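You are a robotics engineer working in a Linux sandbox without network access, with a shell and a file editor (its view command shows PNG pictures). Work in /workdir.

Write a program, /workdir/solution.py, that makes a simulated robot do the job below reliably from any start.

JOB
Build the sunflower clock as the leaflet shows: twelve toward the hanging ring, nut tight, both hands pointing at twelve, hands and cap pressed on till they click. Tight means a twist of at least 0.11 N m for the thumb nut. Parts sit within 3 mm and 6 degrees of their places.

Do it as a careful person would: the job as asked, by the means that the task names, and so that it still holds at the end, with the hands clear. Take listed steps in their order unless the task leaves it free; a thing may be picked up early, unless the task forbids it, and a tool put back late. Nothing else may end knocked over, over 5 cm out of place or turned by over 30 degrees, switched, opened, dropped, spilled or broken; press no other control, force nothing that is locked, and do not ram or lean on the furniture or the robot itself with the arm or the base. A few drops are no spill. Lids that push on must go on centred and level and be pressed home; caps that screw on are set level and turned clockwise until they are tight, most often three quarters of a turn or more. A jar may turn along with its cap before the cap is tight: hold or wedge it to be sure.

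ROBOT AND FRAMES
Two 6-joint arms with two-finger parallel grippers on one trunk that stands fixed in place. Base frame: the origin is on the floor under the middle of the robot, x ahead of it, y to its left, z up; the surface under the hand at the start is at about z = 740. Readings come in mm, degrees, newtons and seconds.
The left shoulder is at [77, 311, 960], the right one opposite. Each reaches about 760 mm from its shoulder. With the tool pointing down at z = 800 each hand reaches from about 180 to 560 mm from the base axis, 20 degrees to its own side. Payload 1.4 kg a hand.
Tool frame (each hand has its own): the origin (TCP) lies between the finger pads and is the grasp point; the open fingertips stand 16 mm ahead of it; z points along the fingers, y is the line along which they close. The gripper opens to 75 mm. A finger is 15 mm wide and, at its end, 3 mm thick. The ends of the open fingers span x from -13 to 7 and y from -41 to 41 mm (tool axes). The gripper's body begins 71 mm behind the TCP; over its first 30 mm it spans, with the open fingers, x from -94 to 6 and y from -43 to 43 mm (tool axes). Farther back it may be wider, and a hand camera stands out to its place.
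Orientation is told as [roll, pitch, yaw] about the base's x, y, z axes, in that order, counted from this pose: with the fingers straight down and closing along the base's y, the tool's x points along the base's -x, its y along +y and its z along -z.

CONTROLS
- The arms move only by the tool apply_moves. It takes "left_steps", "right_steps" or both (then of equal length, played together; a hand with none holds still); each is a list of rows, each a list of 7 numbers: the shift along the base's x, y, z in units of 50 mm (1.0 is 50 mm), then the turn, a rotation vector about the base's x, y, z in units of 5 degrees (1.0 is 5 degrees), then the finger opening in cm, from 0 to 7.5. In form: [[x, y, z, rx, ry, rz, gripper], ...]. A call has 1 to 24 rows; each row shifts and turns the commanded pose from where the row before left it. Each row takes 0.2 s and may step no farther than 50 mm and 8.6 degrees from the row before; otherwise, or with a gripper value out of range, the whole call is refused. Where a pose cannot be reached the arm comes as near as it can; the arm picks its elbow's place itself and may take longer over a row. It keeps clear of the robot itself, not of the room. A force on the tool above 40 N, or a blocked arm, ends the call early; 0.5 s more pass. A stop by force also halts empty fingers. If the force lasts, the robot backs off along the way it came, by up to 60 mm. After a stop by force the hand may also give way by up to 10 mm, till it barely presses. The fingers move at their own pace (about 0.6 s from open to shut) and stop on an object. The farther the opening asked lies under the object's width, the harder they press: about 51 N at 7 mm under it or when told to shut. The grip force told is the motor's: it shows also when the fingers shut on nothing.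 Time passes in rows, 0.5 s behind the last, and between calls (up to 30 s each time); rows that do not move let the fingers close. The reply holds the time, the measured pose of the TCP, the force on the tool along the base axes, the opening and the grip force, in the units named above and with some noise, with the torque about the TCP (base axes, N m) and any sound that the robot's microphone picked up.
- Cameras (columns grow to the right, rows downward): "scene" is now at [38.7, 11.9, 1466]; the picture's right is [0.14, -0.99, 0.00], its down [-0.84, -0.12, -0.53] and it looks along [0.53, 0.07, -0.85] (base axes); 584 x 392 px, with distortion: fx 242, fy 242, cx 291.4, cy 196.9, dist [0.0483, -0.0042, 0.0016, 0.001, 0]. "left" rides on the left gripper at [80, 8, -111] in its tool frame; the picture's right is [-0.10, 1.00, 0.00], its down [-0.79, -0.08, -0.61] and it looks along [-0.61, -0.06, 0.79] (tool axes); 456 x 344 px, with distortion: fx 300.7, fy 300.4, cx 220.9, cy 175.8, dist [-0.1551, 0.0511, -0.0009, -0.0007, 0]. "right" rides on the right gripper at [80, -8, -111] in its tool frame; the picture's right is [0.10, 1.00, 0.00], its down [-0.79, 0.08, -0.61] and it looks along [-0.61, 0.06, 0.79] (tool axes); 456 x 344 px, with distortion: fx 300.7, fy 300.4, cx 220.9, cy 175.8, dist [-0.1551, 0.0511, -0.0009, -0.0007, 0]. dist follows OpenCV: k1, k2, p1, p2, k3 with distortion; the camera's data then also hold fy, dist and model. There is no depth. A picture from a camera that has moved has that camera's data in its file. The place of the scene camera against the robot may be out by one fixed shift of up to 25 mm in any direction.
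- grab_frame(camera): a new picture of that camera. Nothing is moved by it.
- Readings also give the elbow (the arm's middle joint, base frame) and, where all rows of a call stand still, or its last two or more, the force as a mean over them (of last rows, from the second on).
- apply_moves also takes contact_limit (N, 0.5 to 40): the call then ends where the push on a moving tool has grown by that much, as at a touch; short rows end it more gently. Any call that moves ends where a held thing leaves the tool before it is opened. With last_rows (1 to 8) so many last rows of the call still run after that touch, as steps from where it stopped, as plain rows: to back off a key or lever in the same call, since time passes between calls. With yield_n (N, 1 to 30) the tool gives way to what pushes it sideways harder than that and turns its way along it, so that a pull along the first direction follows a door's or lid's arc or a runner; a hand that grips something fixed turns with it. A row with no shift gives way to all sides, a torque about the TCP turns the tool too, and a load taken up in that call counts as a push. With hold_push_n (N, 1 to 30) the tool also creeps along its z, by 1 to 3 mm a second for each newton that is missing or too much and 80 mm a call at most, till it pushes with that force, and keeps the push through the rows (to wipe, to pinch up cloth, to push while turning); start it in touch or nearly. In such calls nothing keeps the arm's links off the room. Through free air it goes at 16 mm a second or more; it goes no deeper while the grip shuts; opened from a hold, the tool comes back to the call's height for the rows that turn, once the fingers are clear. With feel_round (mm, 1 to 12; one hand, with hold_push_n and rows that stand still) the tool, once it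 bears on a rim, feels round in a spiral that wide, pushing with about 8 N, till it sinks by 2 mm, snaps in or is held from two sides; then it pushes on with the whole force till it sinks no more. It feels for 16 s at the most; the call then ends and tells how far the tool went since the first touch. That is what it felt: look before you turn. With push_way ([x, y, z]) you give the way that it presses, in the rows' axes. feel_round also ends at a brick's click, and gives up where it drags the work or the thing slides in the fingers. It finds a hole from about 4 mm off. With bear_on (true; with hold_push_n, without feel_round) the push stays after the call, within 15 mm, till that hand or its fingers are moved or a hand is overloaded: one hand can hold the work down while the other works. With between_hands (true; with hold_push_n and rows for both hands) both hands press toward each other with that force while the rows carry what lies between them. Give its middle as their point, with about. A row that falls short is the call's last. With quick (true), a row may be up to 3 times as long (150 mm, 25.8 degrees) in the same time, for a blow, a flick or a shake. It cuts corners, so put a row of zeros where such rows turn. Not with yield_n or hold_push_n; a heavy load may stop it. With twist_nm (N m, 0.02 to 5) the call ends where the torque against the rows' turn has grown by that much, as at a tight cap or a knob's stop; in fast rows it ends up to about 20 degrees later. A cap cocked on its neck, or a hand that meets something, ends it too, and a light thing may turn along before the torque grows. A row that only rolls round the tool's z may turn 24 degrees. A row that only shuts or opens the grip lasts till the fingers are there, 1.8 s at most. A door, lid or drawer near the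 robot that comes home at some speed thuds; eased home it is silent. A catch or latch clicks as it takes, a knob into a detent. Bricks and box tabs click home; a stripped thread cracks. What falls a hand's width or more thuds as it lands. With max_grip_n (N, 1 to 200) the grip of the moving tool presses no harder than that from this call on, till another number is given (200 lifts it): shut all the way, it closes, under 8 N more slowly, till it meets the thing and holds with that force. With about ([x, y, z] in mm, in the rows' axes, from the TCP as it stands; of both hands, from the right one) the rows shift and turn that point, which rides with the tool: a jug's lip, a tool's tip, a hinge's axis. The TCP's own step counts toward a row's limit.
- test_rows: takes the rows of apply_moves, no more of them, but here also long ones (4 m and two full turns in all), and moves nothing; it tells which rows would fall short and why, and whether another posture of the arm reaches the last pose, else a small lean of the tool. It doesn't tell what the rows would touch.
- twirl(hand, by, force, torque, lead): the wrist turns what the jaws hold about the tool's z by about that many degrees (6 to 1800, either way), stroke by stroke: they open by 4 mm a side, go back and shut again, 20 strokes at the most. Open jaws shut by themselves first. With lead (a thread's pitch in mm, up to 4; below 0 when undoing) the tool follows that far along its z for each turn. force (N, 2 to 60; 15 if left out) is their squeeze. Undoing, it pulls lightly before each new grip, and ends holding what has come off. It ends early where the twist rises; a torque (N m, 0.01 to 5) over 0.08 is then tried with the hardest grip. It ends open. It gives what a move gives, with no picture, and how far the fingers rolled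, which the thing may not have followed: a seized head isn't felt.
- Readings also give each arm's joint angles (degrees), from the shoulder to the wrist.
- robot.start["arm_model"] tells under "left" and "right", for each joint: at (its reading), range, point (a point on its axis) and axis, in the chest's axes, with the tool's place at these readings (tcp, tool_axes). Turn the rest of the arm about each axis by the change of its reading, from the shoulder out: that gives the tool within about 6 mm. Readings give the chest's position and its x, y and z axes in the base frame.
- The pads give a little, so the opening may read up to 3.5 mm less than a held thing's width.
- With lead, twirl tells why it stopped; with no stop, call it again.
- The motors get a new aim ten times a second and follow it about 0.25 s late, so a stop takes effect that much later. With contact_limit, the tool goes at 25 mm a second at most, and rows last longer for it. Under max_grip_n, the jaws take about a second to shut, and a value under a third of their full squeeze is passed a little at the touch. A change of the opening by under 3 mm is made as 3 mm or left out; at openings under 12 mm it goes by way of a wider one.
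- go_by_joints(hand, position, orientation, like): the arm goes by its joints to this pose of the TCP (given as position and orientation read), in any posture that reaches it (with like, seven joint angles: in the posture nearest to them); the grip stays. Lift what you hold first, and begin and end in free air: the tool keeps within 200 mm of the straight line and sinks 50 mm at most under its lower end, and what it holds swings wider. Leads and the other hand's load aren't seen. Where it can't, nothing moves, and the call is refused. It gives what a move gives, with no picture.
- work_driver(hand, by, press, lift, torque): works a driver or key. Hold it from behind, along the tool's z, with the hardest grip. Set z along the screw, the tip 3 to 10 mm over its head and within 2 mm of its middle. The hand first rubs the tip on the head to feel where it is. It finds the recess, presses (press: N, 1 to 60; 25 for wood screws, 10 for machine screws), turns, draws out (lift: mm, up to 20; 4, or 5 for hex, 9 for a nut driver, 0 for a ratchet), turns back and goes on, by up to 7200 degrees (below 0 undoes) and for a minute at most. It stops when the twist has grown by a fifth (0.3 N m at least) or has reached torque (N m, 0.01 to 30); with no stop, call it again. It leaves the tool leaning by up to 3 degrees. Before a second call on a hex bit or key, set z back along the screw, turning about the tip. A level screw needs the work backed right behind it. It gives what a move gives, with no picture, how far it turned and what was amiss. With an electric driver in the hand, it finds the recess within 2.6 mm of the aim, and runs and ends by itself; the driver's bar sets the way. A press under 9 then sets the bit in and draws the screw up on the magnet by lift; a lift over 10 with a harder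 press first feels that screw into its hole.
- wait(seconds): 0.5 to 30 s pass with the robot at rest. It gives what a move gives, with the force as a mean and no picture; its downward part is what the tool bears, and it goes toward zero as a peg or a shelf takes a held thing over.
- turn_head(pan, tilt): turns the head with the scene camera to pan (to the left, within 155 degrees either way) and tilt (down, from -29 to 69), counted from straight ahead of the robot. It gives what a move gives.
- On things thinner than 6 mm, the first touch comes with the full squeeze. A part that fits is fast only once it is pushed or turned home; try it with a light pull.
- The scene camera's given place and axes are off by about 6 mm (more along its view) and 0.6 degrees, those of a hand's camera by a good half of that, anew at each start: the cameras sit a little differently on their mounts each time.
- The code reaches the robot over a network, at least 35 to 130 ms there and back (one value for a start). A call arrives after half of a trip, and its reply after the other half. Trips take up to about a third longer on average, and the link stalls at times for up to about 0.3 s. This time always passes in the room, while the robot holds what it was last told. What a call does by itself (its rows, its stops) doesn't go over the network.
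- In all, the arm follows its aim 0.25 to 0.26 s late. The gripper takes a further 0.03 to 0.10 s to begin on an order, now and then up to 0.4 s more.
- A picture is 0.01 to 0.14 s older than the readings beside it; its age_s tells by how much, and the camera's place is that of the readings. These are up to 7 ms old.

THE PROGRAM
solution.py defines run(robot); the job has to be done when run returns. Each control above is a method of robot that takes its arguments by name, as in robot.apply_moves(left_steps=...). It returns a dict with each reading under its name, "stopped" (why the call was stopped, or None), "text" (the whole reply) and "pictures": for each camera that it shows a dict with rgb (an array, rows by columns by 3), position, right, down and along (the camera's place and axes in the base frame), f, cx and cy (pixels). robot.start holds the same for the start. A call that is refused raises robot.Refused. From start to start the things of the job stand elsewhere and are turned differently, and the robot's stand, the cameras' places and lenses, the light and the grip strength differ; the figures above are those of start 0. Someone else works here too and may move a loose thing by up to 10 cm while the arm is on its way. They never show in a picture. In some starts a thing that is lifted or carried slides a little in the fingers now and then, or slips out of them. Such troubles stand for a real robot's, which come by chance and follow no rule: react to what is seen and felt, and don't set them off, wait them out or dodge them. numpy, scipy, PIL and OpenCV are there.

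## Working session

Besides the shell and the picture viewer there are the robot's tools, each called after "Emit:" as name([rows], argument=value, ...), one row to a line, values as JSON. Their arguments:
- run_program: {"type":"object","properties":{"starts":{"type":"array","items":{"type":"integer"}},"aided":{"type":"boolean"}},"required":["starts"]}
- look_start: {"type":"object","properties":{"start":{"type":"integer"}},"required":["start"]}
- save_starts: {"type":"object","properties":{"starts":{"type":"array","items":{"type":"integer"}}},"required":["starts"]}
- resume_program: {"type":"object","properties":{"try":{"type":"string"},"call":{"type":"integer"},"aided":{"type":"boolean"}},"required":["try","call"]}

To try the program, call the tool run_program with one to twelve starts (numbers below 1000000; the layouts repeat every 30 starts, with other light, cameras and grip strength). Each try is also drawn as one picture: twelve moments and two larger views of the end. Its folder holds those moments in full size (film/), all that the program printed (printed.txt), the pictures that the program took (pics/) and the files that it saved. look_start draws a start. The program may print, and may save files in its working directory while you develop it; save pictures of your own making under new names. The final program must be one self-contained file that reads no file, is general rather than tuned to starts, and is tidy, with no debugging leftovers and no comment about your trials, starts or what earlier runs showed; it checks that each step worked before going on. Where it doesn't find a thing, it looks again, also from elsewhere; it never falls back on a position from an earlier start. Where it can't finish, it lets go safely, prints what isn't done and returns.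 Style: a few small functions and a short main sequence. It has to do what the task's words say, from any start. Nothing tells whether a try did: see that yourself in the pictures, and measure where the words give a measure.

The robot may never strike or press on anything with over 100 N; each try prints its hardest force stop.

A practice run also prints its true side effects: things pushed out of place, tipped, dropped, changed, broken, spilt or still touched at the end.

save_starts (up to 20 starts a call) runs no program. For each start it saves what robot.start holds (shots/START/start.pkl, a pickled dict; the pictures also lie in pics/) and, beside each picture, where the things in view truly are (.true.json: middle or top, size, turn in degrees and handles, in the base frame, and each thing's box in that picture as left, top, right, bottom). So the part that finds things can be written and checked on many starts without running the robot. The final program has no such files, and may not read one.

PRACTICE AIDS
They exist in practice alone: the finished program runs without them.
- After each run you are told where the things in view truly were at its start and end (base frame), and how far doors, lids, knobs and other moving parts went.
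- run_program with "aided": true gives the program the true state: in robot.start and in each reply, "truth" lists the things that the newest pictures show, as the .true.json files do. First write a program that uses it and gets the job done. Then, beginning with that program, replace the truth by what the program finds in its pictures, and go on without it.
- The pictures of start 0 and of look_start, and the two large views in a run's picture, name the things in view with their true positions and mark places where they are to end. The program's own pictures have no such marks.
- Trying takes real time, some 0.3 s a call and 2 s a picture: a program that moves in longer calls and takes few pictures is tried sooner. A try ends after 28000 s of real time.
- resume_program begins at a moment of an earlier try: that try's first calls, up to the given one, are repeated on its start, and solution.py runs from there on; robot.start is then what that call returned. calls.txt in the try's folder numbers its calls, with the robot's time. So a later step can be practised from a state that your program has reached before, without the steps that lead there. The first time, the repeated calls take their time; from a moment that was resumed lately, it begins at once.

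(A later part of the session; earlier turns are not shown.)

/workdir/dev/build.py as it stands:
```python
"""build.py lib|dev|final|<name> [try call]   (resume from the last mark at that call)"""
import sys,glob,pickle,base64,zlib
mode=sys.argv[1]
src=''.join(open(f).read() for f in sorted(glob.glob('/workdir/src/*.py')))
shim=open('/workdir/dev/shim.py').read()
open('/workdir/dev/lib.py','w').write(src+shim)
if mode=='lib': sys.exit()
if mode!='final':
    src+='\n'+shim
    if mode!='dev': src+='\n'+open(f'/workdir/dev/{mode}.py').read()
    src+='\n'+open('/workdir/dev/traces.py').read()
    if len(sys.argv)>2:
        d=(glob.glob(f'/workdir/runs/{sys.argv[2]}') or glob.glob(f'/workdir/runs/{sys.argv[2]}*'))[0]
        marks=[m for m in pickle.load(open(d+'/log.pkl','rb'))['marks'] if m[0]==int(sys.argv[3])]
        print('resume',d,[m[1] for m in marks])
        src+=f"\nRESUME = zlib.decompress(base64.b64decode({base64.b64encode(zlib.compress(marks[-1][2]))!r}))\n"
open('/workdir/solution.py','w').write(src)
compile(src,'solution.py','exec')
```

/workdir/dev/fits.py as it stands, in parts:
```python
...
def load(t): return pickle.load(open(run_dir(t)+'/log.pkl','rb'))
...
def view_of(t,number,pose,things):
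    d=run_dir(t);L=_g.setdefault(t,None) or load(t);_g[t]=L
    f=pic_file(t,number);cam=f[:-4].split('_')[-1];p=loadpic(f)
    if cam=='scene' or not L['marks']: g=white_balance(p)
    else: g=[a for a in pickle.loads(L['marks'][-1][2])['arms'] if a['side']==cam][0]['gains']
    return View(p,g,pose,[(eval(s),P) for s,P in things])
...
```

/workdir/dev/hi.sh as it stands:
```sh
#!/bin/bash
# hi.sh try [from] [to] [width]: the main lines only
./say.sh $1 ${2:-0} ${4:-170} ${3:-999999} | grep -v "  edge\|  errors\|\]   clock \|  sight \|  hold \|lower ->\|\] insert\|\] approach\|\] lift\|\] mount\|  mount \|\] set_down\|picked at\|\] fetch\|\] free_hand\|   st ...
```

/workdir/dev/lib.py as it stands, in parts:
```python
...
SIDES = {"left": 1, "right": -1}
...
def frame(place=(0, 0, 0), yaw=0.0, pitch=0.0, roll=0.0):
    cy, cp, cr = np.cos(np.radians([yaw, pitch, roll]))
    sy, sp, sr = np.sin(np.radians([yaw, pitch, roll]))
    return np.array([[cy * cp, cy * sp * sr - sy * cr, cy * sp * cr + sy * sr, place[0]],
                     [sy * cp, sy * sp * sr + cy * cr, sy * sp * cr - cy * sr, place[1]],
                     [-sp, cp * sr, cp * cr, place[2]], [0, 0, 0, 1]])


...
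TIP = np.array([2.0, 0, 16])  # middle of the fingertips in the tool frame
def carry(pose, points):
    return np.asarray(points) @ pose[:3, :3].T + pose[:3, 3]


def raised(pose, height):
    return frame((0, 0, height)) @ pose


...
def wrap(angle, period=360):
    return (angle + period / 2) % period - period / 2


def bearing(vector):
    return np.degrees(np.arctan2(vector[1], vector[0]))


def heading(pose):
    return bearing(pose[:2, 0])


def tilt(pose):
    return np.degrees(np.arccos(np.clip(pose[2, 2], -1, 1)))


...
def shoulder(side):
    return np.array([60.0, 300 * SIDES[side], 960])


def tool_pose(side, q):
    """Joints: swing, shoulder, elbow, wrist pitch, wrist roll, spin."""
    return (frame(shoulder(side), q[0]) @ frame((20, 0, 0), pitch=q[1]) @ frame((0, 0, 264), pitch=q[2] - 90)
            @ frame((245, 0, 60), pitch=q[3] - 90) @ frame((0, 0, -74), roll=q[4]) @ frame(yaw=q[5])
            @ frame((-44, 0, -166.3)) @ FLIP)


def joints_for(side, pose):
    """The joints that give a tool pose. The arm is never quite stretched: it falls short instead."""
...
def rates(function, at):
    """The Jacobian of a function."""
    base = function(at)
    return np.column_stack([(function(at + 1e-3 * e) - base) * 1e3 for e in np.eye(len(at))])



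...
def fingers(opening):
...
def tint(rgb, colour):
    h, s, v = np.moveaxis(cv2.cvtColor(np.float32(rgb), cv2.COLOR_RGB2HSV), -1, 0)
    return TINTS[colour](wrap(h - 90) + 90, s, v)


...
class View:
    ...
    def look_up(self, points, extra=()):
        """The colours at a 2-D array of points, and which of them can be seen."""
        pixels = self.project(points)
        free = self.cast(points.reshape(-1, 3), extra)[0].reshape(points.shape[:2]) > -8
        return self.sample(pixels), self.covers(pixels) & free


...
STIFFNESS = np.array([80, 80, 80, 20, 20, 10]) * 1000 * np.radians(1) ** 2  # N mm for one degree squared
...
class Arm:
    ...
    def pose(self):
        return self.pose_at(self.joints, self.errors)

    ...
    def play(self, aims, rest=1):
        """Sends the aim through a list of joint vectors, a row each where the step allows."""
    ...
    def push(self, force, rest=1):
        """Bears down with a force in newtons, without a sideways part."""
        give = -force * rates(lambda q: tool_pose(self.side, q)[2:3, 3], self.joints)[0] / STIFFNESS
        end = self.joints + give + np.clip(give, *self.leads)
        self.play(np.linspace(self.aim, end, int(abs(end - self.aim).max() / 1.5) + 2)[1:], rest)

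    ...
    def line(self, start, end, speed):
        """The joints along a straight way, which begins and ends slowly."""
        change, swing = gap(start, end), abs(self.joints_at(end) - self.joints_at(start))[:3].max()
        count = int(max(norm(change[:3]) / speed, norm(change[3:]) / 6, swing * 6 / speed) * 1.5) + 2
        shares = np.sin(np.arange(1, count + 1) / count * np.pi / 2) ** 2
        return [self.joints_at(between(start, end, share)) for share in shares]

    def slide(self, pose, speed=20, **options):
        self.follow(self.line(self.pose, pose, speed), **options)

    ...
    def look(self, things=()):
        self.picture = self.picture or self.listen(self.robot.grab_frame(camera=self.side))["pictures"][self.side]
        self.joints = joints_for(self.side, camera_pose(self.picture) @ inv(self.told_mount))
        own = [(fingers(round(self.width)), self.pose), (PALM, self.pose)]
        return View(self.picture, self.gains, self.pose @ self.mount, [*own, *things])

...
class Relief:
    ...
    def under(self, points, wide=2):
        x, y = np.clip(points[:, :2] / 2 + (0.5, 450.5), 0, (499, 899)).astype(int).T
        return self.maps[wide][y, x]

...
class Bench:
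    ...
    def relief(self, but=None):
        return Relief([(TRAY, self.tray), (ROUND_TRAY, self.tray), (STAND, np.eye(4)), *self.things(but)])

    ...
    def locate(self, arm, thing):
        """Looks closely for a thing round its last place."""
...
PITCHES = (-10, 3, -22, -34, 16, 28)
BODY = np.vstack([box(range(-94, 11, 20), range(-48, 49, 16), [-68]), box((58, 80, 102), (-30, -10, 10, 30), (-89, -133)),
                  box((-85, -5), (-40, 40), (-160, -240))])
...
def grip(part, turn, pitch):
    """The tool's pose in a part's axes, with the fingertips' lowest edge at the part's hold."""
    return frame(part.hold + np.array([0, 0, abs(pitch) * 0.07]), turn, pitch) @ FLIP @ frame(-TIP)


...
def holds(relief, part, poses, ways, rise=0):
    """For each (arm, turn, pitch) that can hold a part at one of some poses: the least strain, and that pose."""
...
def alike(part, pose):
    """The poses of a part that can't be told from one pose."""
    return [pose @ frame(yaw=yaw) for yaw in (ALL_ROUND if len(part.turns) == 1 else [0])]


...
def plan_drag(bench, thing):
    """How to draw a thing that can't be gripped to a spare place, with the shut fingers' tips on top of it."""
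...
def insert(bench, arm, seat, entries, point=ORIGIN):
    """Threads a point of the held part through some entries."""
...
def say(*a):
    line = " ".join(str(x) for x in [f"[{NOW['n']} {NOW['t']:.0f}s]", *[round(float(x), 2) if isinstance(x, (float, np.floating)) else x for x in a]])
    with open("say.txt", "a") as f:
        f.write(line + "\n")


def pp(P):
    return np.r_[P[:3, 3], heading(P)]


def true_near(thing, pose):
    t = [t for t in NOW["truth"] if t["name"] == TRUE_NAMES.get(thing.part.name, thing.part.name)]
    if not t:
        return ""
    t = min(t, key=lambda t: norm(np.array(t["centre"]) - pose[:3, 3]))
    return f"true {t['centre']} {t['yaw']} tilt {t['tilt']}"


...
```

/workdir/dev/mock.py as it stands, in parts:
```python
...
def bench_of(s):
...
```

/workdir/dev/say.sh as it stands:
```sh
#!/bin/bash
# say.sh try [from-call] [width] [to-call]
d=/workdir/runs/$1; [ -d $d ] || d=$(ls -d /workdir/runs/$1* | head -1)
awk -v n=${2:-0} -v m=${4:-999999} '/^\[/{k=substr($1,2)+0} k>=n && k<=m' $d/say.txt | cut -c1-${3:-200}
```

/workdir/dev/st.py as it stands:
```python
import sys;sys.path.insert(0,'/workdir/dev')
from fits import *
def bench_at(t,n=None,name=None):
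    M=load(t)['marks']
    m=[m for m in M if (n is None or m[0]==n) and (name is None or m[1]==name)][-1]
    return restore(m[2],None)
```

```bash
cd /workdir/dev; for s in 0 1 2 3 5 7 8; do echo "== $s"; ./say.sh 032_start$s 0 150 | grep "\] drag" | head -4; done; ./say.sh 032_start6 1075 230 1112 | grep stroke; cat e11.py
```

```text
== 0
[266 338s] drag petal[641.4 335.6 750.5  90.4] L [635.7 345.1 775.6 -85.7] [550.  334.5 749.   90.4]
[286 384s] drag petal[636.1 334.4 749.8  87.2] L [630.9 344.  774.9 -85.8] [550.  334.5 749.   87.2]
[297 405s] drag petal[626.4 331.  749.8  77.3] L [622.8 336.4 774.9  93.9] [550.  334.5 749.   77.3]
[313 438s] drag petal[621.9 334.4 750.3  85.1] L [616.9 343.9 775.3 -85.7] [550.  334.5 749.   85.1]
== 1
[215 267s] drag petal[586.8 329.6 747.5  89.9] L [ 583.3  337.3  773.3 -175.9] [550.  331.7 749.   89.9]
[225 287s] drag petal[582.8 332.7 747.9  90.7] L [ 579.2  340.4  773.6 -175.6] [550.  331.7 749.   90.7]
[235 308s] drag petal[579.3 332.8 747.9  91.2] L [ 575.7  340.5  773.6 -175.5] [550.  331.7 749.   91.2]
[249 337s] drag petal[576.1 331.7 747.8  91.5] L [ 572.4  339.4  773.6 -175.6] [550.  331.7 749.   91.5]
== 2
[236 287s] drag petal[597.9 338.  748.1 -72.5] L [ 596.8  330.2  773.9 -176.8] [550.  334.5 749.  -72.5]
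[246 307s] drag petal[590.7 332.3 747.9 -76. ] L [ 589.1  324.4  773.7 -177.4] [550.  334.5 749.  -76. ]
[257 329s] drag petal[586.8 331.5 748.  -78. ] L [ 584.9  323.6  773.7 -177.4] [550.  334.5 749.  -78. ]
[267 349s] drag petal[582.2 330.3 748.1 -80.6] L [ 580.   322.4  773.8 -177.5] [550.  334.5 749.  -80.6]
== 3
== 5
[253 356s] drag petal[584.9 332.1 748.1  90.5] L [ 581.3  339.8  773.8 -175.6] [550.  332.7 749.   90.5]
[263 377s] drag petal[580.7 332.9 748.3  90.8] L [ 577.1  340.6  774.  -175.5] [550.  332.7 749.   90.8]
[307 440s] drag petal[660.5 333.2 749.1  90.7] L [652.3 342.6 773.  -86.1] [550.  332.7 749.   90.7]
[318 464s] drag petal[654.2 330.6 748.6  87.7] L [638.2 336.6 773.7  93.8] [550.  332.7 749.   87.7]
== 7
[253 329s] drag petal[583.9 334.  749.2  91.4] L [ 580.2  341.7  774.9 -175.4] [550.  335.2 749.   91.4]
[263 350s] drag petal[580.3 334.3 748.8  92. ] L [ 576.5  341.9  774.5 -175.4] [550.  335.2 749.   92. ]
[273 371s] drag petal[576.8 334.6 748.9  92.3] L [ 572.9  342.3  774.7 -175.3] [550.  335.2 749.   92.3]
[283 393s] drag petal[574.7 334.8 749.1  92.5] L [ 570.8  342.4  774.8 -175.3] [550.  335.2 749.   92.5]
== 8
[250 339s] drag petal[584.4 332.5 748.   91. ] L [ 580.7  340.2  773.7 -175.6] [550.  334.8 749.   91. ]
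[261 361s] drag petal[580.5 332.7 748.4  90.5] L [ 577.   340.4  774.2 -175.5] [550.  334.8 749.   90.5]
[401 525s] drag petal[715.  368.1 748.6 -12.8] L [711.1 367.3 770.1 -84.3] [550.  349.8 749.  -12.8]
[419 559s] drag petal[704.8 360.8 748.9 -17.9] L [702.2 359.7 771.6 -84.9] [490.  364.8 749.  -17.9]
[1084 1749s]    stroke 100 Tz -0.07 lag [ 0.4 -2.   0.7  0.6 -0.7  1.2] w 43.9 F [ 4.9 -3.7 -1.2] grip 0.0 tip [-2.4  3.3 32.6] head 95.49 [([426.0, 30.0, 805.0], 50.0, 0)]
[1087 1753s]    stroke 62 Tz 0.54 lag [-0.2  1.2 -1.2 -2.2 -0.  -3.8] w 26.4 F [-8.6  5.2  0.5] grip 30.6 tip [ 0.5  8.5 28.8] head 96.0 [([426.0, 30.0, 805.0], 50.0, 0)]
[1089 1756s]    stroke 24 Tz 0.51 lag [-0.3  1.  -0.2 -2.6  0.4 -3.5] w 26.4 F [-4.5  1.4  1.3] grip 30.6 tip [-3.1  7.3 31.2] head 84.23 [([424.0, 34.0, 804.0], 18.0, 1)]
[1091 1759s]    stroke -14 Tz 0.42 lag [ 0.  -1.6  0.3 -0.1  0.3 -3.4] w 26.1 F [ 2.1 -3.7 -0.9] grip 29.7 tip [-5.5  7.9 32.2] head 76.16 [([415.0, 31.0, 804.0], 8.0, 1)]
[1093 1762s]   MISSED in stroke the left arm was stopped: stopped in row 7 (left hand): the held thing left the tool; the commanded pose is now the measured one
[1103 1781s]    stroke 100 Tz -0.08 lag [ 0.5 -1.7  0.4  1.  -0.5  0.9] w 43.9 F [ 4.  -4.6 -2. ] grip 0.2 tip [-5.2  1.9 32.3] head 54.19 [([383.0, 33.0, 804.0], -14.0, 6)]
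[1106 1784s]    stroke 62 Tz 0.33 lag [-0.2  1.3 -1.1 -2.5 -0.5 -2.8] w 26.7 F [-4.3  2.   1.7] grip 41.3 tip [-2.7  4.8 29.9] head 54.51 [([383.0, 33.0, 804.0], -14.0, 6)]
[1108 1787s]    stroke 24 Tz 0.27 lag [-0.2  1.  -1.  -1.8 -0.3 -2. ] w 25.4 F [-6.8  4.7  1.1] grip 29.7 tip [-3.9  2.5 27.7] head 45.34 [([377.0, 34.0, 804.0], -31.0, 1)]
[1110 1790s]   MISSED in stroke the left arm was stopped: stopped in row 6 (left hand): the held thing left the tool; the commanded pose is now the measured one
def main(bench):
    print("begin", time.strftime("%H:%M:%S"), os.getpid(), os.cpu_count())
    bench.calibrate()
    print("end", time.strftime("%H:%M:%S"))
    for part in (FACE, PETAL, HOUR, MINUTE, CAP, NUT):
        if bench.missing(part): print("missing", part.name, bench.missing(part))
    cap = bench.find(CAP)
    arm = bench.nearest_arm(cap)
    bench.use(arm)
    for back, height, pitch in ((20, 825, -10), (0, 790, -10), (60, 825, 20)):
        place = cap.pose[:3, 3]
        arm.travel(frame((*place[:2], height), bearing(place - shoulder(arm.side))) @ frame((-back, 0, 0), pitch=pitch) @ FLIP)
        MARKS.append((NOW["n"], "x", state(bench)))
        try:
            bench.locate(arm, cap)
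        except Missed:
            pass
```

```bash
cd /workdir/dev; ./say.sh 032_start6 0 200 | grep -c crack; ./say.sh 032_start1 200 220 236; cat ts.py | head -30; python3 - <<'E'
import sys;sys.path.insert(0,'/workdir/dev')
from mock import *
rows=[]
for s in range(30):
    b=bench_of(s);o=[]
    for th in b.loose:
        side=min(SIDES,key=lambda s:norm(shoulder(s)-th.pose[:3,3]));v=th.pose[:3,3]-shoulder(side);d=norm(v[:2])
        if d>505 or d<230: o.append(f"{th.part.name[:3]}{side[0]}{d:.0f}/{wrap(heading(th.pose)-bearing(v)):.0f}"+(f"t{tilt(th.pose):.0f}" if tilt(th.pose)>2 else ''))
    print(s,' '.join(o).replace('pet',''))
E
```

```text
0
[201 254s]      edge [ 0.75 -0.41  0.  ] 0.0 z 6.83 sh 0.73 lag [ 0.   1.  -0.2 -0.7 -0.6 -0.4] F [-2.1  2.1  1.5]
[203 255s]      edge [ 0.75 -0.43  0.  ] 0.0 z 6.91 sh 0.71 lag [ 0.1  1.  -0.2 -0.7 -0.7 -0.4] F [-0.9  0.6  1.4]
[205 256s]      edge [-0.1 -0.  -2. ] 0.0 z 6.66 sh 0.69 lag [ 0.   1.3 -0.2 -0.8 -0.7 -0.4] F [-1.1  0.6  1.3]
[207 257s]      edge [-0.45  0.18 -2.  ] 0.0 z 4.52 sh 0.7 lag [ 0.1  1.3 -0.2 -0.5 -0.6 -0.4] F [-3.7  0.7  1.8]
[208 257s]   lower -> True
[209 259s] mount  L [-32.5  78.5   0.  112.5]
[212 263s]   clock [463.4  14.1 775.4   3.8] d [ 0.4  0.4  2.4 -0.  -0.2  0. ] tilt 0.32 share 0.77 true [474.0, 15.0, 794.0] -86.0 tilt 0
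[212 263s]   misfit petal [-1.7 -0.7 -0.1  0.1  0.4 -0.3] 1.8 0.5 share 0.87 TRUE [-1.9 -1.1  0. ] yaw -0 tilt 0
[212 263s] set_petal 
[212 263s] fetch  petal[585.7 332.5 748.7  90. ] [382.9  41.3 775.5 161.3]
[215 267s]   located petal[586.8 329.6 747.5  89.9] tilt 0.53 true [585.0, 329.0, 754.0] 90.0 tilt 0
[215 267s]   -> drag L tool[583.3 337.3 773.3   4.1] lean 20 to[550.  331.7 749.   89.9]
[215 267s] drag petal[586.8 329.6 747.5  89.9] L [ 583.3  337.3  773.3 -175.9] [550.  331.7 749.   89.9]
[222 281s]   located petal[583.5 329.2 747.4  90. ] tilt 0.3 true [581.0, 329.0, 754.0] 90.0 tilt 0
[225 287s]   located petal[582.8 332.7 747.9  90.7] tilt 0.57 true [581.0, 329.0, 754.0] 90.0 tilt 0
[225 287s]   -> drag L tool[579.2 340.4 773.6   4.4] lean 20 to[550.  331.7 749.   90.7]
[225 287s] drag petal[582.8 332.7 747.9  90.7] L [ 579.2  340.4  773.6 -175.6] [550.  331.7 749.   90.7]
[232 301s]   located petal[580.2 329.4 747.6  90.6] tilt 0.31 true [578.0, 329.0, 754.0] 91.0 tilt 0
[235 308s]   located petal[579.3 332.8 747.9  91.2] tilt 0.61 true [578.0, 329.0, 754.0] 91.0 tilt 0
[235 308s]   -> drag L tool[575.7 340.5 773.6   4.5] lean 20 to[550.  331.7 749.   91.2]
[235 308s] drag petal[579.3 332.8 747.9  91.2] L [ 575.7  340.5  773.6 -175.5] [550.  331.7 749.   91.2]
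import sys;sys.path.insert(0,'/workdir/dev')
from util import *
from lib import *
import time
def truth(s):
    th={}
    for c in ['scene','left','right']:
        for t in json.load(open(f'/workdir/shots/{s}/pics/000_{c}.true.json'))['things']: th[(t['name'],tuple(t['centre']))]=t
    return list(th.values())
NAMES={'clock back':'clock back','petal':'wooden petal','face':'seed face','thumb nut':'thumb nut','cap':'end cap','hour hand':'hour hand','minute hand':'minute hand'}
if __name__=='__main__':
  for s in range(30):
    t0=time.time();d=pickle.load(open(f'shots/{s}/start.pkl','rb'));p=d['pictures']['scene'];v=View(p,white_balance(p),camera_pose(p));T=truth(s);o=[]
    sc,B=next(search(v,TRAY,'grey',range(-12,13,3),np.array([550,50,BOARD]),(330,700),8))
    B,sh=fit([v],TRAY,B,(40,40,15,.5,.5,3),(20,12,8,5,3,2,2))
    o.append(f'{sc:.2f} {sh:.2f} {gap(frame((0,0,BOARD)),B).round(1)}')
    v.pose=frame((*B[:2,3],BOARD),heading(B))@inv(B)@v.pose
    v.things=[(ROUND_TRAY,frame((*B[:2,3],BOARD),heading(B)))]
    for part,n in((BACK,2),(FACE,2),(PETAL,10),(HOUR,2),(MINUTE,2),(CAP,3),(NUT,3)):
        name=NAMES[part.name]
        f=list(itertools.islice(search(v,part.shape,part.colour,part.yaws,np.array([465,B[1,3],STAR if part is BACK else BOARD]),(295,510),2.5),n))
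        tt=[t for t in T if t['name']==name]; txt=''
        for k,(sc,W) in enumerate(f):
            m=[t for t in tt if norm(W[:2,3]-t['centre'][:2])<45]
            if k<(8 if part is PETAL else 1) and sc>.3: v.things.append((part.shape,W))
            if part is PETAL and k<6 and m and abs(wrap(heading(W)-m[0]['yaw']))<25: continue
            txt+=f" {sc*100:.0f}"+('' if m else '!')+('R' if m and name=='wooden petal' and abs(wrap(heading(W)-m[0]['yaw']))>25 else '')
        o.append(name.split()[-1 if 'hand' not in name else 0][:4]+txt)
    print(s,'|'.join(o),round(time.time()-t0,1))
0 l506/87 l581/87 l541/-104 l648/-17 facr573/-17
1 l526/87 l601/87 l547/74 l648/-10 facr593/-16
2 l538/-76 l679/-101t16 l565/-109 l618/74 facr635/-94
3 l526/87 l628/96 l652/20 facr588/73
4 l214/-103 l526/87 l601/87 l684/82t23 l565/39 facr580/115
5 l526/87 l601/87 l544/-178t12 l635/-137 facr593/-16
6 l530/98 l652/-162 l530/-174 l629/-73t9 facr574/-7
7 l526/87 l608/60 l513/158 l672/-130 facr593/-16
8 l526/87 l656/-19 l535/-118 l655/-25 facr593/-16
9 l526/87 l601/87 l568/-85t9 l658/137 facr593/-16
10 l526/87 l601/87 l543/72 l633/137 facr567/49
11 l518/93 l593/92 l539/82 l637/72 facr576/-11
12 l526/87 l624/-9 l601/-47 l697/86t23 facr593/-16
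13 l526/87 l645/-0 l536/-112 l639/-63t12 facr587/85
14 l523/80 l664/-11 l624/62 l699/120 facr605/-22 thul512/116
15 l526/87 l601/87 l517/-166 l648/60 facr562/112
16 l530/98 l604/97 l532/164 l669/95t20 facr511/88
17 l526/87 l601/87 l546/-13 l674/-73 facr581/168 capl170/-87
18 l520/86 l595/87 l543/73 l650/144 facr591/-17
19 l517/91 l686/-88t17 l605/-110 l610/130 facr565/-13
20 l200/107 l526/87 l694/83t18 l563/96t12 l619/76 facr593/-16
21 l526/87 l601/87 l539/-21 l653/94 facr599/72
22 l203/88 l512/85 l614/144 l507/168 l653/-43 facr567/-19
23 l526/87 l642/-17 l547/74 l685/71 facr593/-16
24 l526/87 l653/174 l547/74 l633/-27 facr593/-16
25 l213/139 l526/87 l658/-106 l535/176 l648/-98 facr593/-16
26 l508/85 l583/86 l523/-12 l666/-67 facr574/-18
27 l526/87 l601/87 l547/74 l649/122 facr593/-16
28 l578/86 l528/72 l631/-75 facr564/-18
29 l177/21 l601/87 l587/-97 l696/141t10 facr566/163
```

View /workdir/start0/pics/000_scene.png

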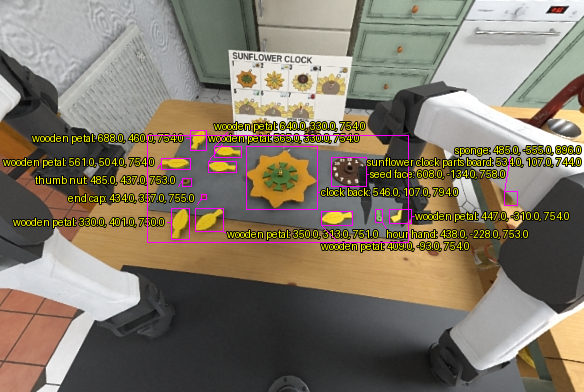

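```bash
cd /workdir/dev; cat > e12.py <<'E'
def tr(b, arm, th, tag):
    arm.look()
    say(tag, "tip", carry(arm.pose, TIP), "lag", arm.aim - arm.joints, "F", arm.force, true_near(th, th.pose))


def give(arm, q, force):
    return -force * rates(lambda x: tool_pose(arm.side, x)[2:3, 3], q)[0] / STIFFNESS


def main(b):
    arm = b.arms[0]
    th = min(b.loose, key=lambda t: norm(t.pose[:2, 3] - (585, 330)))
    for force in (3, 8):
        step = plan_drag(b, th)
        tool = step.tool
        arm.opening = 0
        arm.slide(raised(tool, 12))
        arm.slide(raised(tool, -4), 8, learn=False)
        tr(b, arm, th, "down")
        arm.push(force)
        tr(b, arm, th, "pushed")
        for k in range(4):
            path = arm.line(frame((-12 * k, 0, 0)) @ tool, frame((-12 * k - 12, 0, 0)) @ tool, 6)
            aims = [q + give(arm, q, force) + np.where(path[-1] > path[0], arm.leads[1], arm.leads[0]) for q in path]
            arm.play(aims)
            tr(b, arm, th, f"drag {force} {k}")
        arm.aim = arm.aim
        arm.opening = 75
        arm.slide(raised(arm.pose, 50))
        b.locate(arm, th)
E
python3 build.py e12 032_start1 215
```

```text
resume /workdir/runs/032_start1 ['drag']
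```

Emit:
resume_program(try="032_start1", call=215, aided=true)

```text
start 1: the program ran to its end; ended at 303 s after 30 calls; force stops 0; side effects: none; picture: runs/033_start1/film.png
truly, at the start (base frame, mm): clock back middle [567.0, 105.0, 794.0], turned -90.0 degrees; wooden petal middle [346.0, 299.0, 750.0], turned -13.0 degrees; wooden petal middle [477.0, 394.0, 754.0], turned 88.0 degrees; wooden petal middle [585.0, 329.0, 754.0], turned 90.0 degrees; wooden petal middle [660.0, 329.0, 754.0], turned 90.0 degrees; wooden petal middle [285.0, 14.0, 745.0], turned 73.0 degrees; wooden petal middle [510.0, -119.0, 754.0], turned -90.0 degrees; wooden petal middle [585.0, 454.0, 754.0], turned 90.0 degrees; wooden petal middle [679.0, 492.0, 754.0], turned 7.0 degrees; seed face middle [630.0, -135.0, 758.0], turned -90.0 degrees; thumb nut middle [512.0, 515.0, 753.0], turned 32.0 degrees; hour hand middle [461.0, -230.0, 753.0], turned -90.0 degrees; minute hand middle [581.0, -255.0, 753.0], turned -90.0 degrees; end cap middle [370.0, 435.0, 747.0], turned -92.0 degrees; coffee bean beaker middle [340.0, -650.0, 920.0], turned 90.0 degrees; sponge middle [485.0, -555.0, 896.0]
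truly, at the end (base frame, mm): clock back middle [474.0, 15.0, 794.0], turned -86.0 degrees; wooden petal middle [426.0, 89.0, 778.0], turned 116.0 degrees; wooden petal middle [477.0, 394.0, 754.0], turned 88.0 degrees; wooden petal middle [582.0, 327.0, 754.0], turned 87.0 degrees; wooden petal middle [660.0, 329.0, 754.0], turned 90.0 degrees; wooden petal middle [489.0, 95.0, 778.0], turned 72.0 degrees; wooden petal middle [500.0, -61.0, 778.0], turned -64.0 degrees; wooden petal middle [585.0, 454.0, 754.0], turned 90.0 degrees; wooden petal middle [679.0, 492.0, 754.0], turned 7.0 degrees; seed face middle [630.0, -135.0, 758.0], turned -90.0 degrees; thumb nut middle [512.0, 515.0, 753.0], turned 32.0 degrees; hour hand middle [461.0, -230.0, 753.0], turned -90.0 degrees; minute hand middle [581.0, -255.0, 753.0], turned -90.0 degrees; end cap middle [370.0, 435.0, 747.0], turned -92.0 degrees; sunflower clock parts board middle [555.0, 105.0, 744.0], turned -90.0 degrees; coffee bean beaker middle [340.0, -650.0, 920.0], turned 90.0 degrees
calls 245 sim 302.9 real 67 cpu 3
```

```bash
cd /workdir/dev; ./say.sh 033_start1 0 220
```

```text
[218 271s] down tip [589.2 340.  758.8] lag [-0.3  2.1  0.8 -1.3  0.4 -0.7] F [-0.4  1.6  4.1] true [585.0, 329.0, 754.0] 90.0 tilt 0
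[219 272s]    push 3 False z None lag [-0.1  2.2  0.9  0.9  0.1  0. ] F [-2.7  0.2  5.3]
[220 272s] pushed tip [588.7 340.2 758.6] lag [-0.   2.2  1.   0.8  0.  -0. ] F [-2.7  0.2  5.3] true [585.0, 329.0, 754.0] 90.0 tilt 0
[222 275s] drag 3 0 tip [587.  339.5 760.5] lag [-0.1 -1.1  2.1  1.1 -1.  -0.7] F [8.9 0.5 1.5] true [585.0, 329.0, 754.0] 90.0 tilt 0
[224 278s] drag 3 1 tip [575.5 338.7 760.5] lag [-0.  -1.1  2.   1.2 -1.  -0.8] F [8.  1.2 2.1] true [584.0, 329.0, 754.0] 90.0 tilt 0
[226 280s] drag 3 2 tip [556.  337.6 757. ] lag [ 0.  -1.3  1.6  0.1 -0.9 -0.8] F [8.5 0.2 1. ] true [580.0, 329.0, 761.0] 90.0 tilt 21
[228 282s] drag 3 3 tip [539.3 336.6 750.7] lag [ 0.1 -2.   1.6 -0.3 -0.9 -0.8] F [ 7.9  1.2 -0.9] true [583.0, 327.0, 754.0] 87.0 tilt 0
[230 284s]   located petal[584.6 329.2 750.1  86.6] tilt 0.68 true [583.0, 327.0, 754.0] 87.0 tilt 0
[233 290s] down tip [587.2 338.7 759. ] lag [-0.3  1.4  1.2 -1.5  0.7  0.4] F [0.1 1.  4.1] true [583.0, 327.0, 754.0] 87.0 tilt 0
[234 291s]    push 8 False z None lag [-0.   4.1  2.   1.9  0.1  0. ] F [ 1.7  0.5 10.4]
[235 291s] pushed tip [586.7 339.1 756.7] lag [-0.1  4.   2.2  1.8  0.   0.1] F [ 1.7  0.5 10.4] true [583.0, 327.0, 754.0] 87.0 tilt 0
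[237 294s] drag 8 0 tip [586.6 338.4 759.4] lag [-0.   0.3  2.7  2.8 -1.  -0.6] F [8.7 1.1 3.5] true [583.0, 327.0, 754.0] 87.0 tilt 0
[239 296s] drag 8 1 tip [577.6 338.6 759.2] lag [-0.   0.1  2.6  3.7 -0.9 -0.6] F [9.4 0.9 3. ] true [583.0, 327.0, 754.0] 87.0 tilt 0
[241 299s] drag 8 2 tip [557.6 337.1 756.5] lag [ 0.1  0.1  2.3  2.3 -0.9 -0.6] F [5.7 1.  4.3] true [578.0, 327.0, 761.0] 87.0 tilt 22
[243 301s] drag 8 3 tip [540.8 336.  749.6] lag [ 0.1 -0.9  2.4  1.7 -0.9 -0.7] F [7.9 0.4 1.9] true [582.0, 327.0, 754.0] 87.0 tilt 0
[245 303s]   located petal[583.9 331.3 749.9  87.3] tilt 0.69 true [582.0, 327.0, 754.0] 87.0 tilt 0
```

```bash
cd /workdir/dev; ./say.sh 032_start1 800 200 860 | grep -v "edge" | cut -c1-220 | head -30; python3 - <<'E'
import sys;sys.path.insert(0,'/workdir/dev')
from st import *
t='032_start1'
F=[f for f in load(t)['fits'] if f['n']==820]
for f in F: print(f['shape'],pp(f['guess']),pp(f['pose']),f['share'])
v=view_of(t,*F[0]['views'][0])
x,y=np.meshgrid(np.arange(-130,130,1.),np.arange(-130,130,1.));P=np.stack([x,y,0*x],-1)+(280,-135,740)
rgb,seen=v.look_up(P)
ti=tint(rgb,'brown')
wide=np.ones((137,137));own=cv2.morphologyEx(np.float32(ti),cv2.MORPH_TOPHAT,wide)
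im=np.hstack([rgb,np.dstack([ti]*3),np.dstack([own*seen]*3),np.dstack([seen*1.]*3)])
cv2.imwrite('/tmp/a.png',(im[...,::-1]*255).astype(np.uint8))
h=cv2.cvtColor(np.float32(rgb),cv2.COLOR_RGB2HSV);print(h[130,170],h[240,200],h[20,200])
E
```

```text
[800 1200s]   sight face[ 631.2 -136.1  747.3   -0.2] 0.98
[805 1205s]   picked at [0.7 0.7 8.6] w 34.2 F [-2.5 -0.4  3.4]
[806 1205s]   hold [ 7.6  0.5 22.7] d [-0.3  0.7 -1.4 -0.3 -0.   0.5] share 0.92 at [ 630.9 -135.3  747.6    0.3] tilt 0.51 true [630.0, -135.0, 758.0] -90.0 tilt 0
[807 1206s] set_down R [ 280.  -133.3  740.    90. ]
[820 1234s]   MISSED in locate the face is not where it was
[820 1234s] free_hand  L
[822 1237s] free_hand  R
[824 1239s] gather 
[828 1246s] survey missing ['face'] tray [559.3 106.8 749.    0.4] clock [457.6  12.7 776.3 168.3] hour hand[ 448.  -229.5  748.3   -2.9] minute hand[ 564.8 -257.4  749.7    0.6] cap[370.1 437.2 739.3
[831 1251s] survey missing ['face'] tray [559.3 106.8 749.    0.4] clock [457.6  12.7 776.3 168.3] hour hand[ 448.  -229.5  748.3   -2.9] minute hand[ 564.8 -257.4  749.7    0.6] cap[370.1 437.2 739.3
[834 1255s] survey missing ['face'] tray [559.3 106.8 749.    0.4] clock [457.6  12.7 776.3 168.3] hour hand[ 448.  -229.5  748.3   -2.9] minute hand[ 564.8 -257.4  749.7    0.6] cap[370.1 437.2 739.3
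[837 1258s] survey missing ['face'] tray [559.3 106.8 749.    0.4] clock [457.6  12.7 776.3 168.3] hour hand[ 448.  -229.5  748.3   -2.9] minute hand[ 564.8 -257.4  749.7    0.6] cap[370.1 437.2 739.3
[842 1266s] survey missing ['face'] tray [559.3 106.8 749.    0.4] clock [457.6  12.7 776.3 168.3] hour hand[ 448.  -229.5  748.3   -2.9] minute hand[ 564.8 -257.4  749.7    0.6] cap[370.1 437.2 739.3
[845 1270s] survey missing ['face'] tray [559.3 106.8 749.    0.4] clock [457.6  12.7 776.3 168.3] hour hand[ 448.  -229.5  748.3   -2.9] minute hand[ 564.8 -257.4  749.7    0.6] cap[370.1 437.2 739.3
[848 1273s] survey missing ['face'] tray [559.3 106.8 749.    0.4] clock [457.6  12.7 776.3 168.3] hour hand[ 448.  -229.5  748.3   -2.9] minute hand[ 564.8 -257.4  749.7    0.6] cap[370.1 437.2 739.3
[848 1273s] set_face 
[848 1273s] gather 
[851 1276s] survey missing [] tray [559.3 106.9 749.    0.4] clock [457.6  12.7 776.3 168.3] hour hand[ 448.  -229.5  748.3   -2.9] minute hand[ 564.8 -257.4  749.7    0.6] cap[370.1 437.2 739.3   0.1
[851 1276s] fetch  face[ 280.3 -137.8  740.9   90.3] [457.6  12.7 786.3 168.3]
[855 1285s]   MISSED in locate the face is not where it was
[855 1285s] free_hand  L
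[857 1288s] free_hand  R
[859 1290s] gather 
FACE_SHAPE [ 291.8 -142.4  740.     0. ] [ 288.1 -149.7  729.2   -1.5] 0.17010309278350516
FACE_SHAPE [ 236.9 -102.2  740.     0. ] [238.8 -99.5 739.9   1.5] 0.1889763779527559
FACE_SHAPE [ 239.8 -184.   740.     0. ] [ 242.8 -180.5  740.6   -7.4] 0.09359605911330049
[20.3  0.3  0.4] [34.2  0.6  0.3] [33.7  0.4  1. ]
```

View /tmp/a.png

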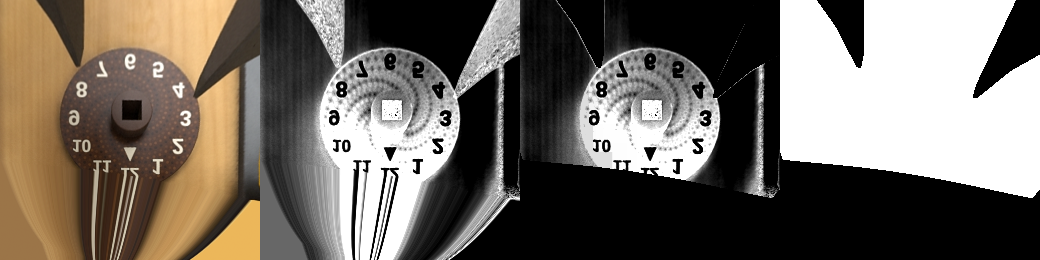

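```bash
cd /workdir/dev; cat tsurvey.py; python3 - <<'E'
import sys;sys.path.insert(0,'/workdir/dev')
from mock import *
def why(relief, arm, tool, opening):
    q=joints_for(arm.side,tool)
    m=[q[1]+20,q[2]-43,160-q[2],85-abs(q[3]),80-abs(q[4]),112-abs(q[5])]
    tips, body = carry(tool, fingers(opening).marks[::5, :3]), carry(tool, BODY)
    sunk=(relief.under(tips) - tips[:, 2]).max();bd=(relief.under(body, 12) - body[:, 2]).max()
    return ''.join(n for n,v in zip(['J2 ','far ','J3 ','J4 ','J5 ','J6 '],m) if v<0)+('sunk ' if sunk>6 else '')+('body' if bd>-6 else '')
for s in range(30):
    b=bench_of(s)
    for th in b.loose:
        d=min(norm((th.pose[:3,3]-shoulder(x))[:2]) for x in SIDES)
        if d>500: continue
        r=b.relief(but=th);part=th.part
        ways=list(itertools.product(b.arms,part.turns,PITCHES))
        if not holds(r,part,alike(part,th.pose),ways):
            print(s,part.name,pp(th.pose),round(d),'tilt',round(tilt(th.pose)))
            for arm in b.arms:
                for turn in part.turns[:2]:
                    print('    ',arm.side,turn,[why(r,arm,th.pose@grip(part,turn,p),part.width+14) for p in sorted(PITCHES)])
E
```

```text
import sys;sys.path.insert(0,'/workdir/dev')
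from ts import *
for s in map(int,sys.argv[1:] or range(30)):
    t0=time.time();d=pickle.load(open(f'/workdir/shots/{s}/start.pkl','rb'))
    class R:
        start=d
        def grab_frame(camera): return d
    b=Bench(R);b.use=lambda a:None;T=truth(s)
    try: b.survey()
    except Missed as e: print(s,e);continue
    c=[t for t in T if t['name']=='clock back'][0];C=frame((*c['centre'][:2],STAR),c['yaw']+90)@frame((-12,0,0))
    sh=C[:3,3]-b.clock.pose[:3,3];o=[f"yaw {wrap(heading(b.clock.pose)-heading(C)):.0f}"]
    left=[t for t in T if t['name'] in NAMES.values() and t['name']!='clock back']
    for th in b.loose:
        m=[t for t in left if t['name']==NAMES[th.part.name] and norm((th.pose[:3,3]+sh-t['centre'])[:2])<40]
        if not m: o.append('FALSE '+brief(th));continue
        left.remove(m[0])
        e=wrap(heading(th.pose)-m[0]['yaw']-(0 if th.part is PETAL else 90))
        if len(th.part.turns)>1 and abs(e)>12: o.append(f'{th.part.name} turned {e:.0f}')
    print(s,*o,*['MISS '+t['name']+str(t['centre']) for t in left],round(time.time()-t0,1),sep=' | ')
4 petal [ 239.  183.  740. -136.] 214 tilt 0
     left 180 ['sunk body', 'sunk body', 'body', 'body', 'body', 'body']
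     left 0 ['J6 body', 'sunk body', 'sunk body', 'sunk body', 'sunk body', 'sunk body']
     right 180 ['sunk body', 'sunk body', 'body', 'far body', 'far body', 'far J4 body']
     right 0 ['far J4 J6 body', 'far J4 J6 sunk body', 'J6 sunk body', 'J6 sunk body', 'J6 sunk body', 'J6 sunk body']
17 cap [223. 348. 740. -71.] 170 tilt 0
     left 0 ['sunk body', 'sunk body', 'body', 'body', 'body', 'body']
     right 0 ['far J4 J6 sunk body', 'far J4 J6 sunk body', 'far J6 body', 'far J6 body', 'far J6 body', 'far J6 body']
25 petal [230. 171. 740. 102.] 213 tilt 0
     left 180 ['J3 sunk body', 'sunk body', 'sunk body', 'sunk body', 'sunk body', 'body']
     left 0 ['J6 sunk body', 'J6 sunk body', 'J6 sunk body', 'J6 sunk body', 'J3 J6 sunk body', 'J3 sunk body']
     right 180 ['far J4 J6 sunk body', 'far J4 J6 sunk body', 'J6 sunk body', 'J6 sunk body', 'J6 sunk body', 'J6 body']
     right 0 ['sunk body', 'sunk body', 'sunk body', 'far sunk body', 'far sunk body', 'far J4 sunk body']
28 petal [333. -23. 740. -98.] 389 tilt 0
     left 180 ['J4 J6 sunk ', 'J6 sunk ', 'J6 sunk ', 'J6 sunk ', 'J6 sunk ', 'J6 sunk ']
     left 0 ['sunk ', 'sunk ', 'sunk ', 'sunk ', 'sunk ', 'far sunk ']
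     right 180 ['sunk ', 'sunk ', 'sunk ', 'sunk ', 'sunk ', 'far J4 sunk ']
     right 0 ['J6 sunk ', 'J6 sunk ', 'J6 sunk ', 'J6 sunk ', 'J6 sunk ', 'J6 sunk ']
```

```bash
cd /workdir/dev; ./hi.sh 032_start3 | grep -n -B12 "out of reach" | head -40 | cut -c1-170
```

```text
3-[39 52s] centre_clock 
4-[43 64s]   located petal[ 512.4 -119.3  746.7  -88.8] tilt 0.07 true [510.0, -119.0, 754.0] -90.0 tilt 0
5-[43 64s]   -> move R tool[ 512.6 -128.1  763.5   91.2] lean 10 to[ 295.  -116.3  740.  -120. ]
6-[55 78s]    >> apply_moves stopped in row 7 (right hand): the held thing left the tool; the commanded pose is now the measured one
7-[55 78s]   MISSED in set_down the right arm was stopped: stopped in row 7 (right hand): the held thing left the tool; the commanded pose is now the measured one
8-[59 83s] gather 
9-[62 89s] survey missing [] tray [560.5 108.7 749.    0.3] clock [555.3 107.3 774.    0.5] face[ 627.5 -140.9  750.4   88.2] petal[232.7 -41.  739.5  50.6] petal[682.8 5
10-[62 89s] centre_clock 
11-[62 89s] shift_clock  [460.5  10.  773.    0.5]
12-[65 95s]   located clock back[555.5 104.1 772.    1. ] tilt 0.03 true [567.0, 105.0, 794.0] -90.0 tilt 0
13-[65 95s]   -> set L tool[551.4 104.  800.1   1. ] lean 22 to[460.5  10.  773.    0.5]
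14-[77 111s] set_petal 
15:[77 111s]   MISSED in close_in the petal is out of reach
16-[81 116s] set_petal 
17:[81 116s]   MISSED in close_in the petal is out of reach
18-[85 122s] set_petal 
19:[85 122s]   MISSED in close_in the petal is out of reach
20-[89 127s] set_petal 
21:[89 127s]   MISSED in close_in the petal is out of reach
22-[93 132s] set_petal 
23:[93 132s]   MISSED in close_in the petal is out of reach
```

```bash
cd /workdir; ls runs/032_start3 runs/032_start3/film; python3 -c "
from PIL import Image
im=Image.open('runs/032_start3/film.png');print(im.size)"
```

```text
runs/032_start3:
calls.txt
film
film.png
log.pkl
pics
printed.txt
say.txt
solution.py

runs/032_start3/film:
00_0s.png
01_8s.png
02_25s.png
03_41s.png
04_52s.png
05_62s.png
06_74s.png
07_89s.png
08_100s.png
09_113s.png
10_133s.png
11_143s.png
(1280, 1000)
```

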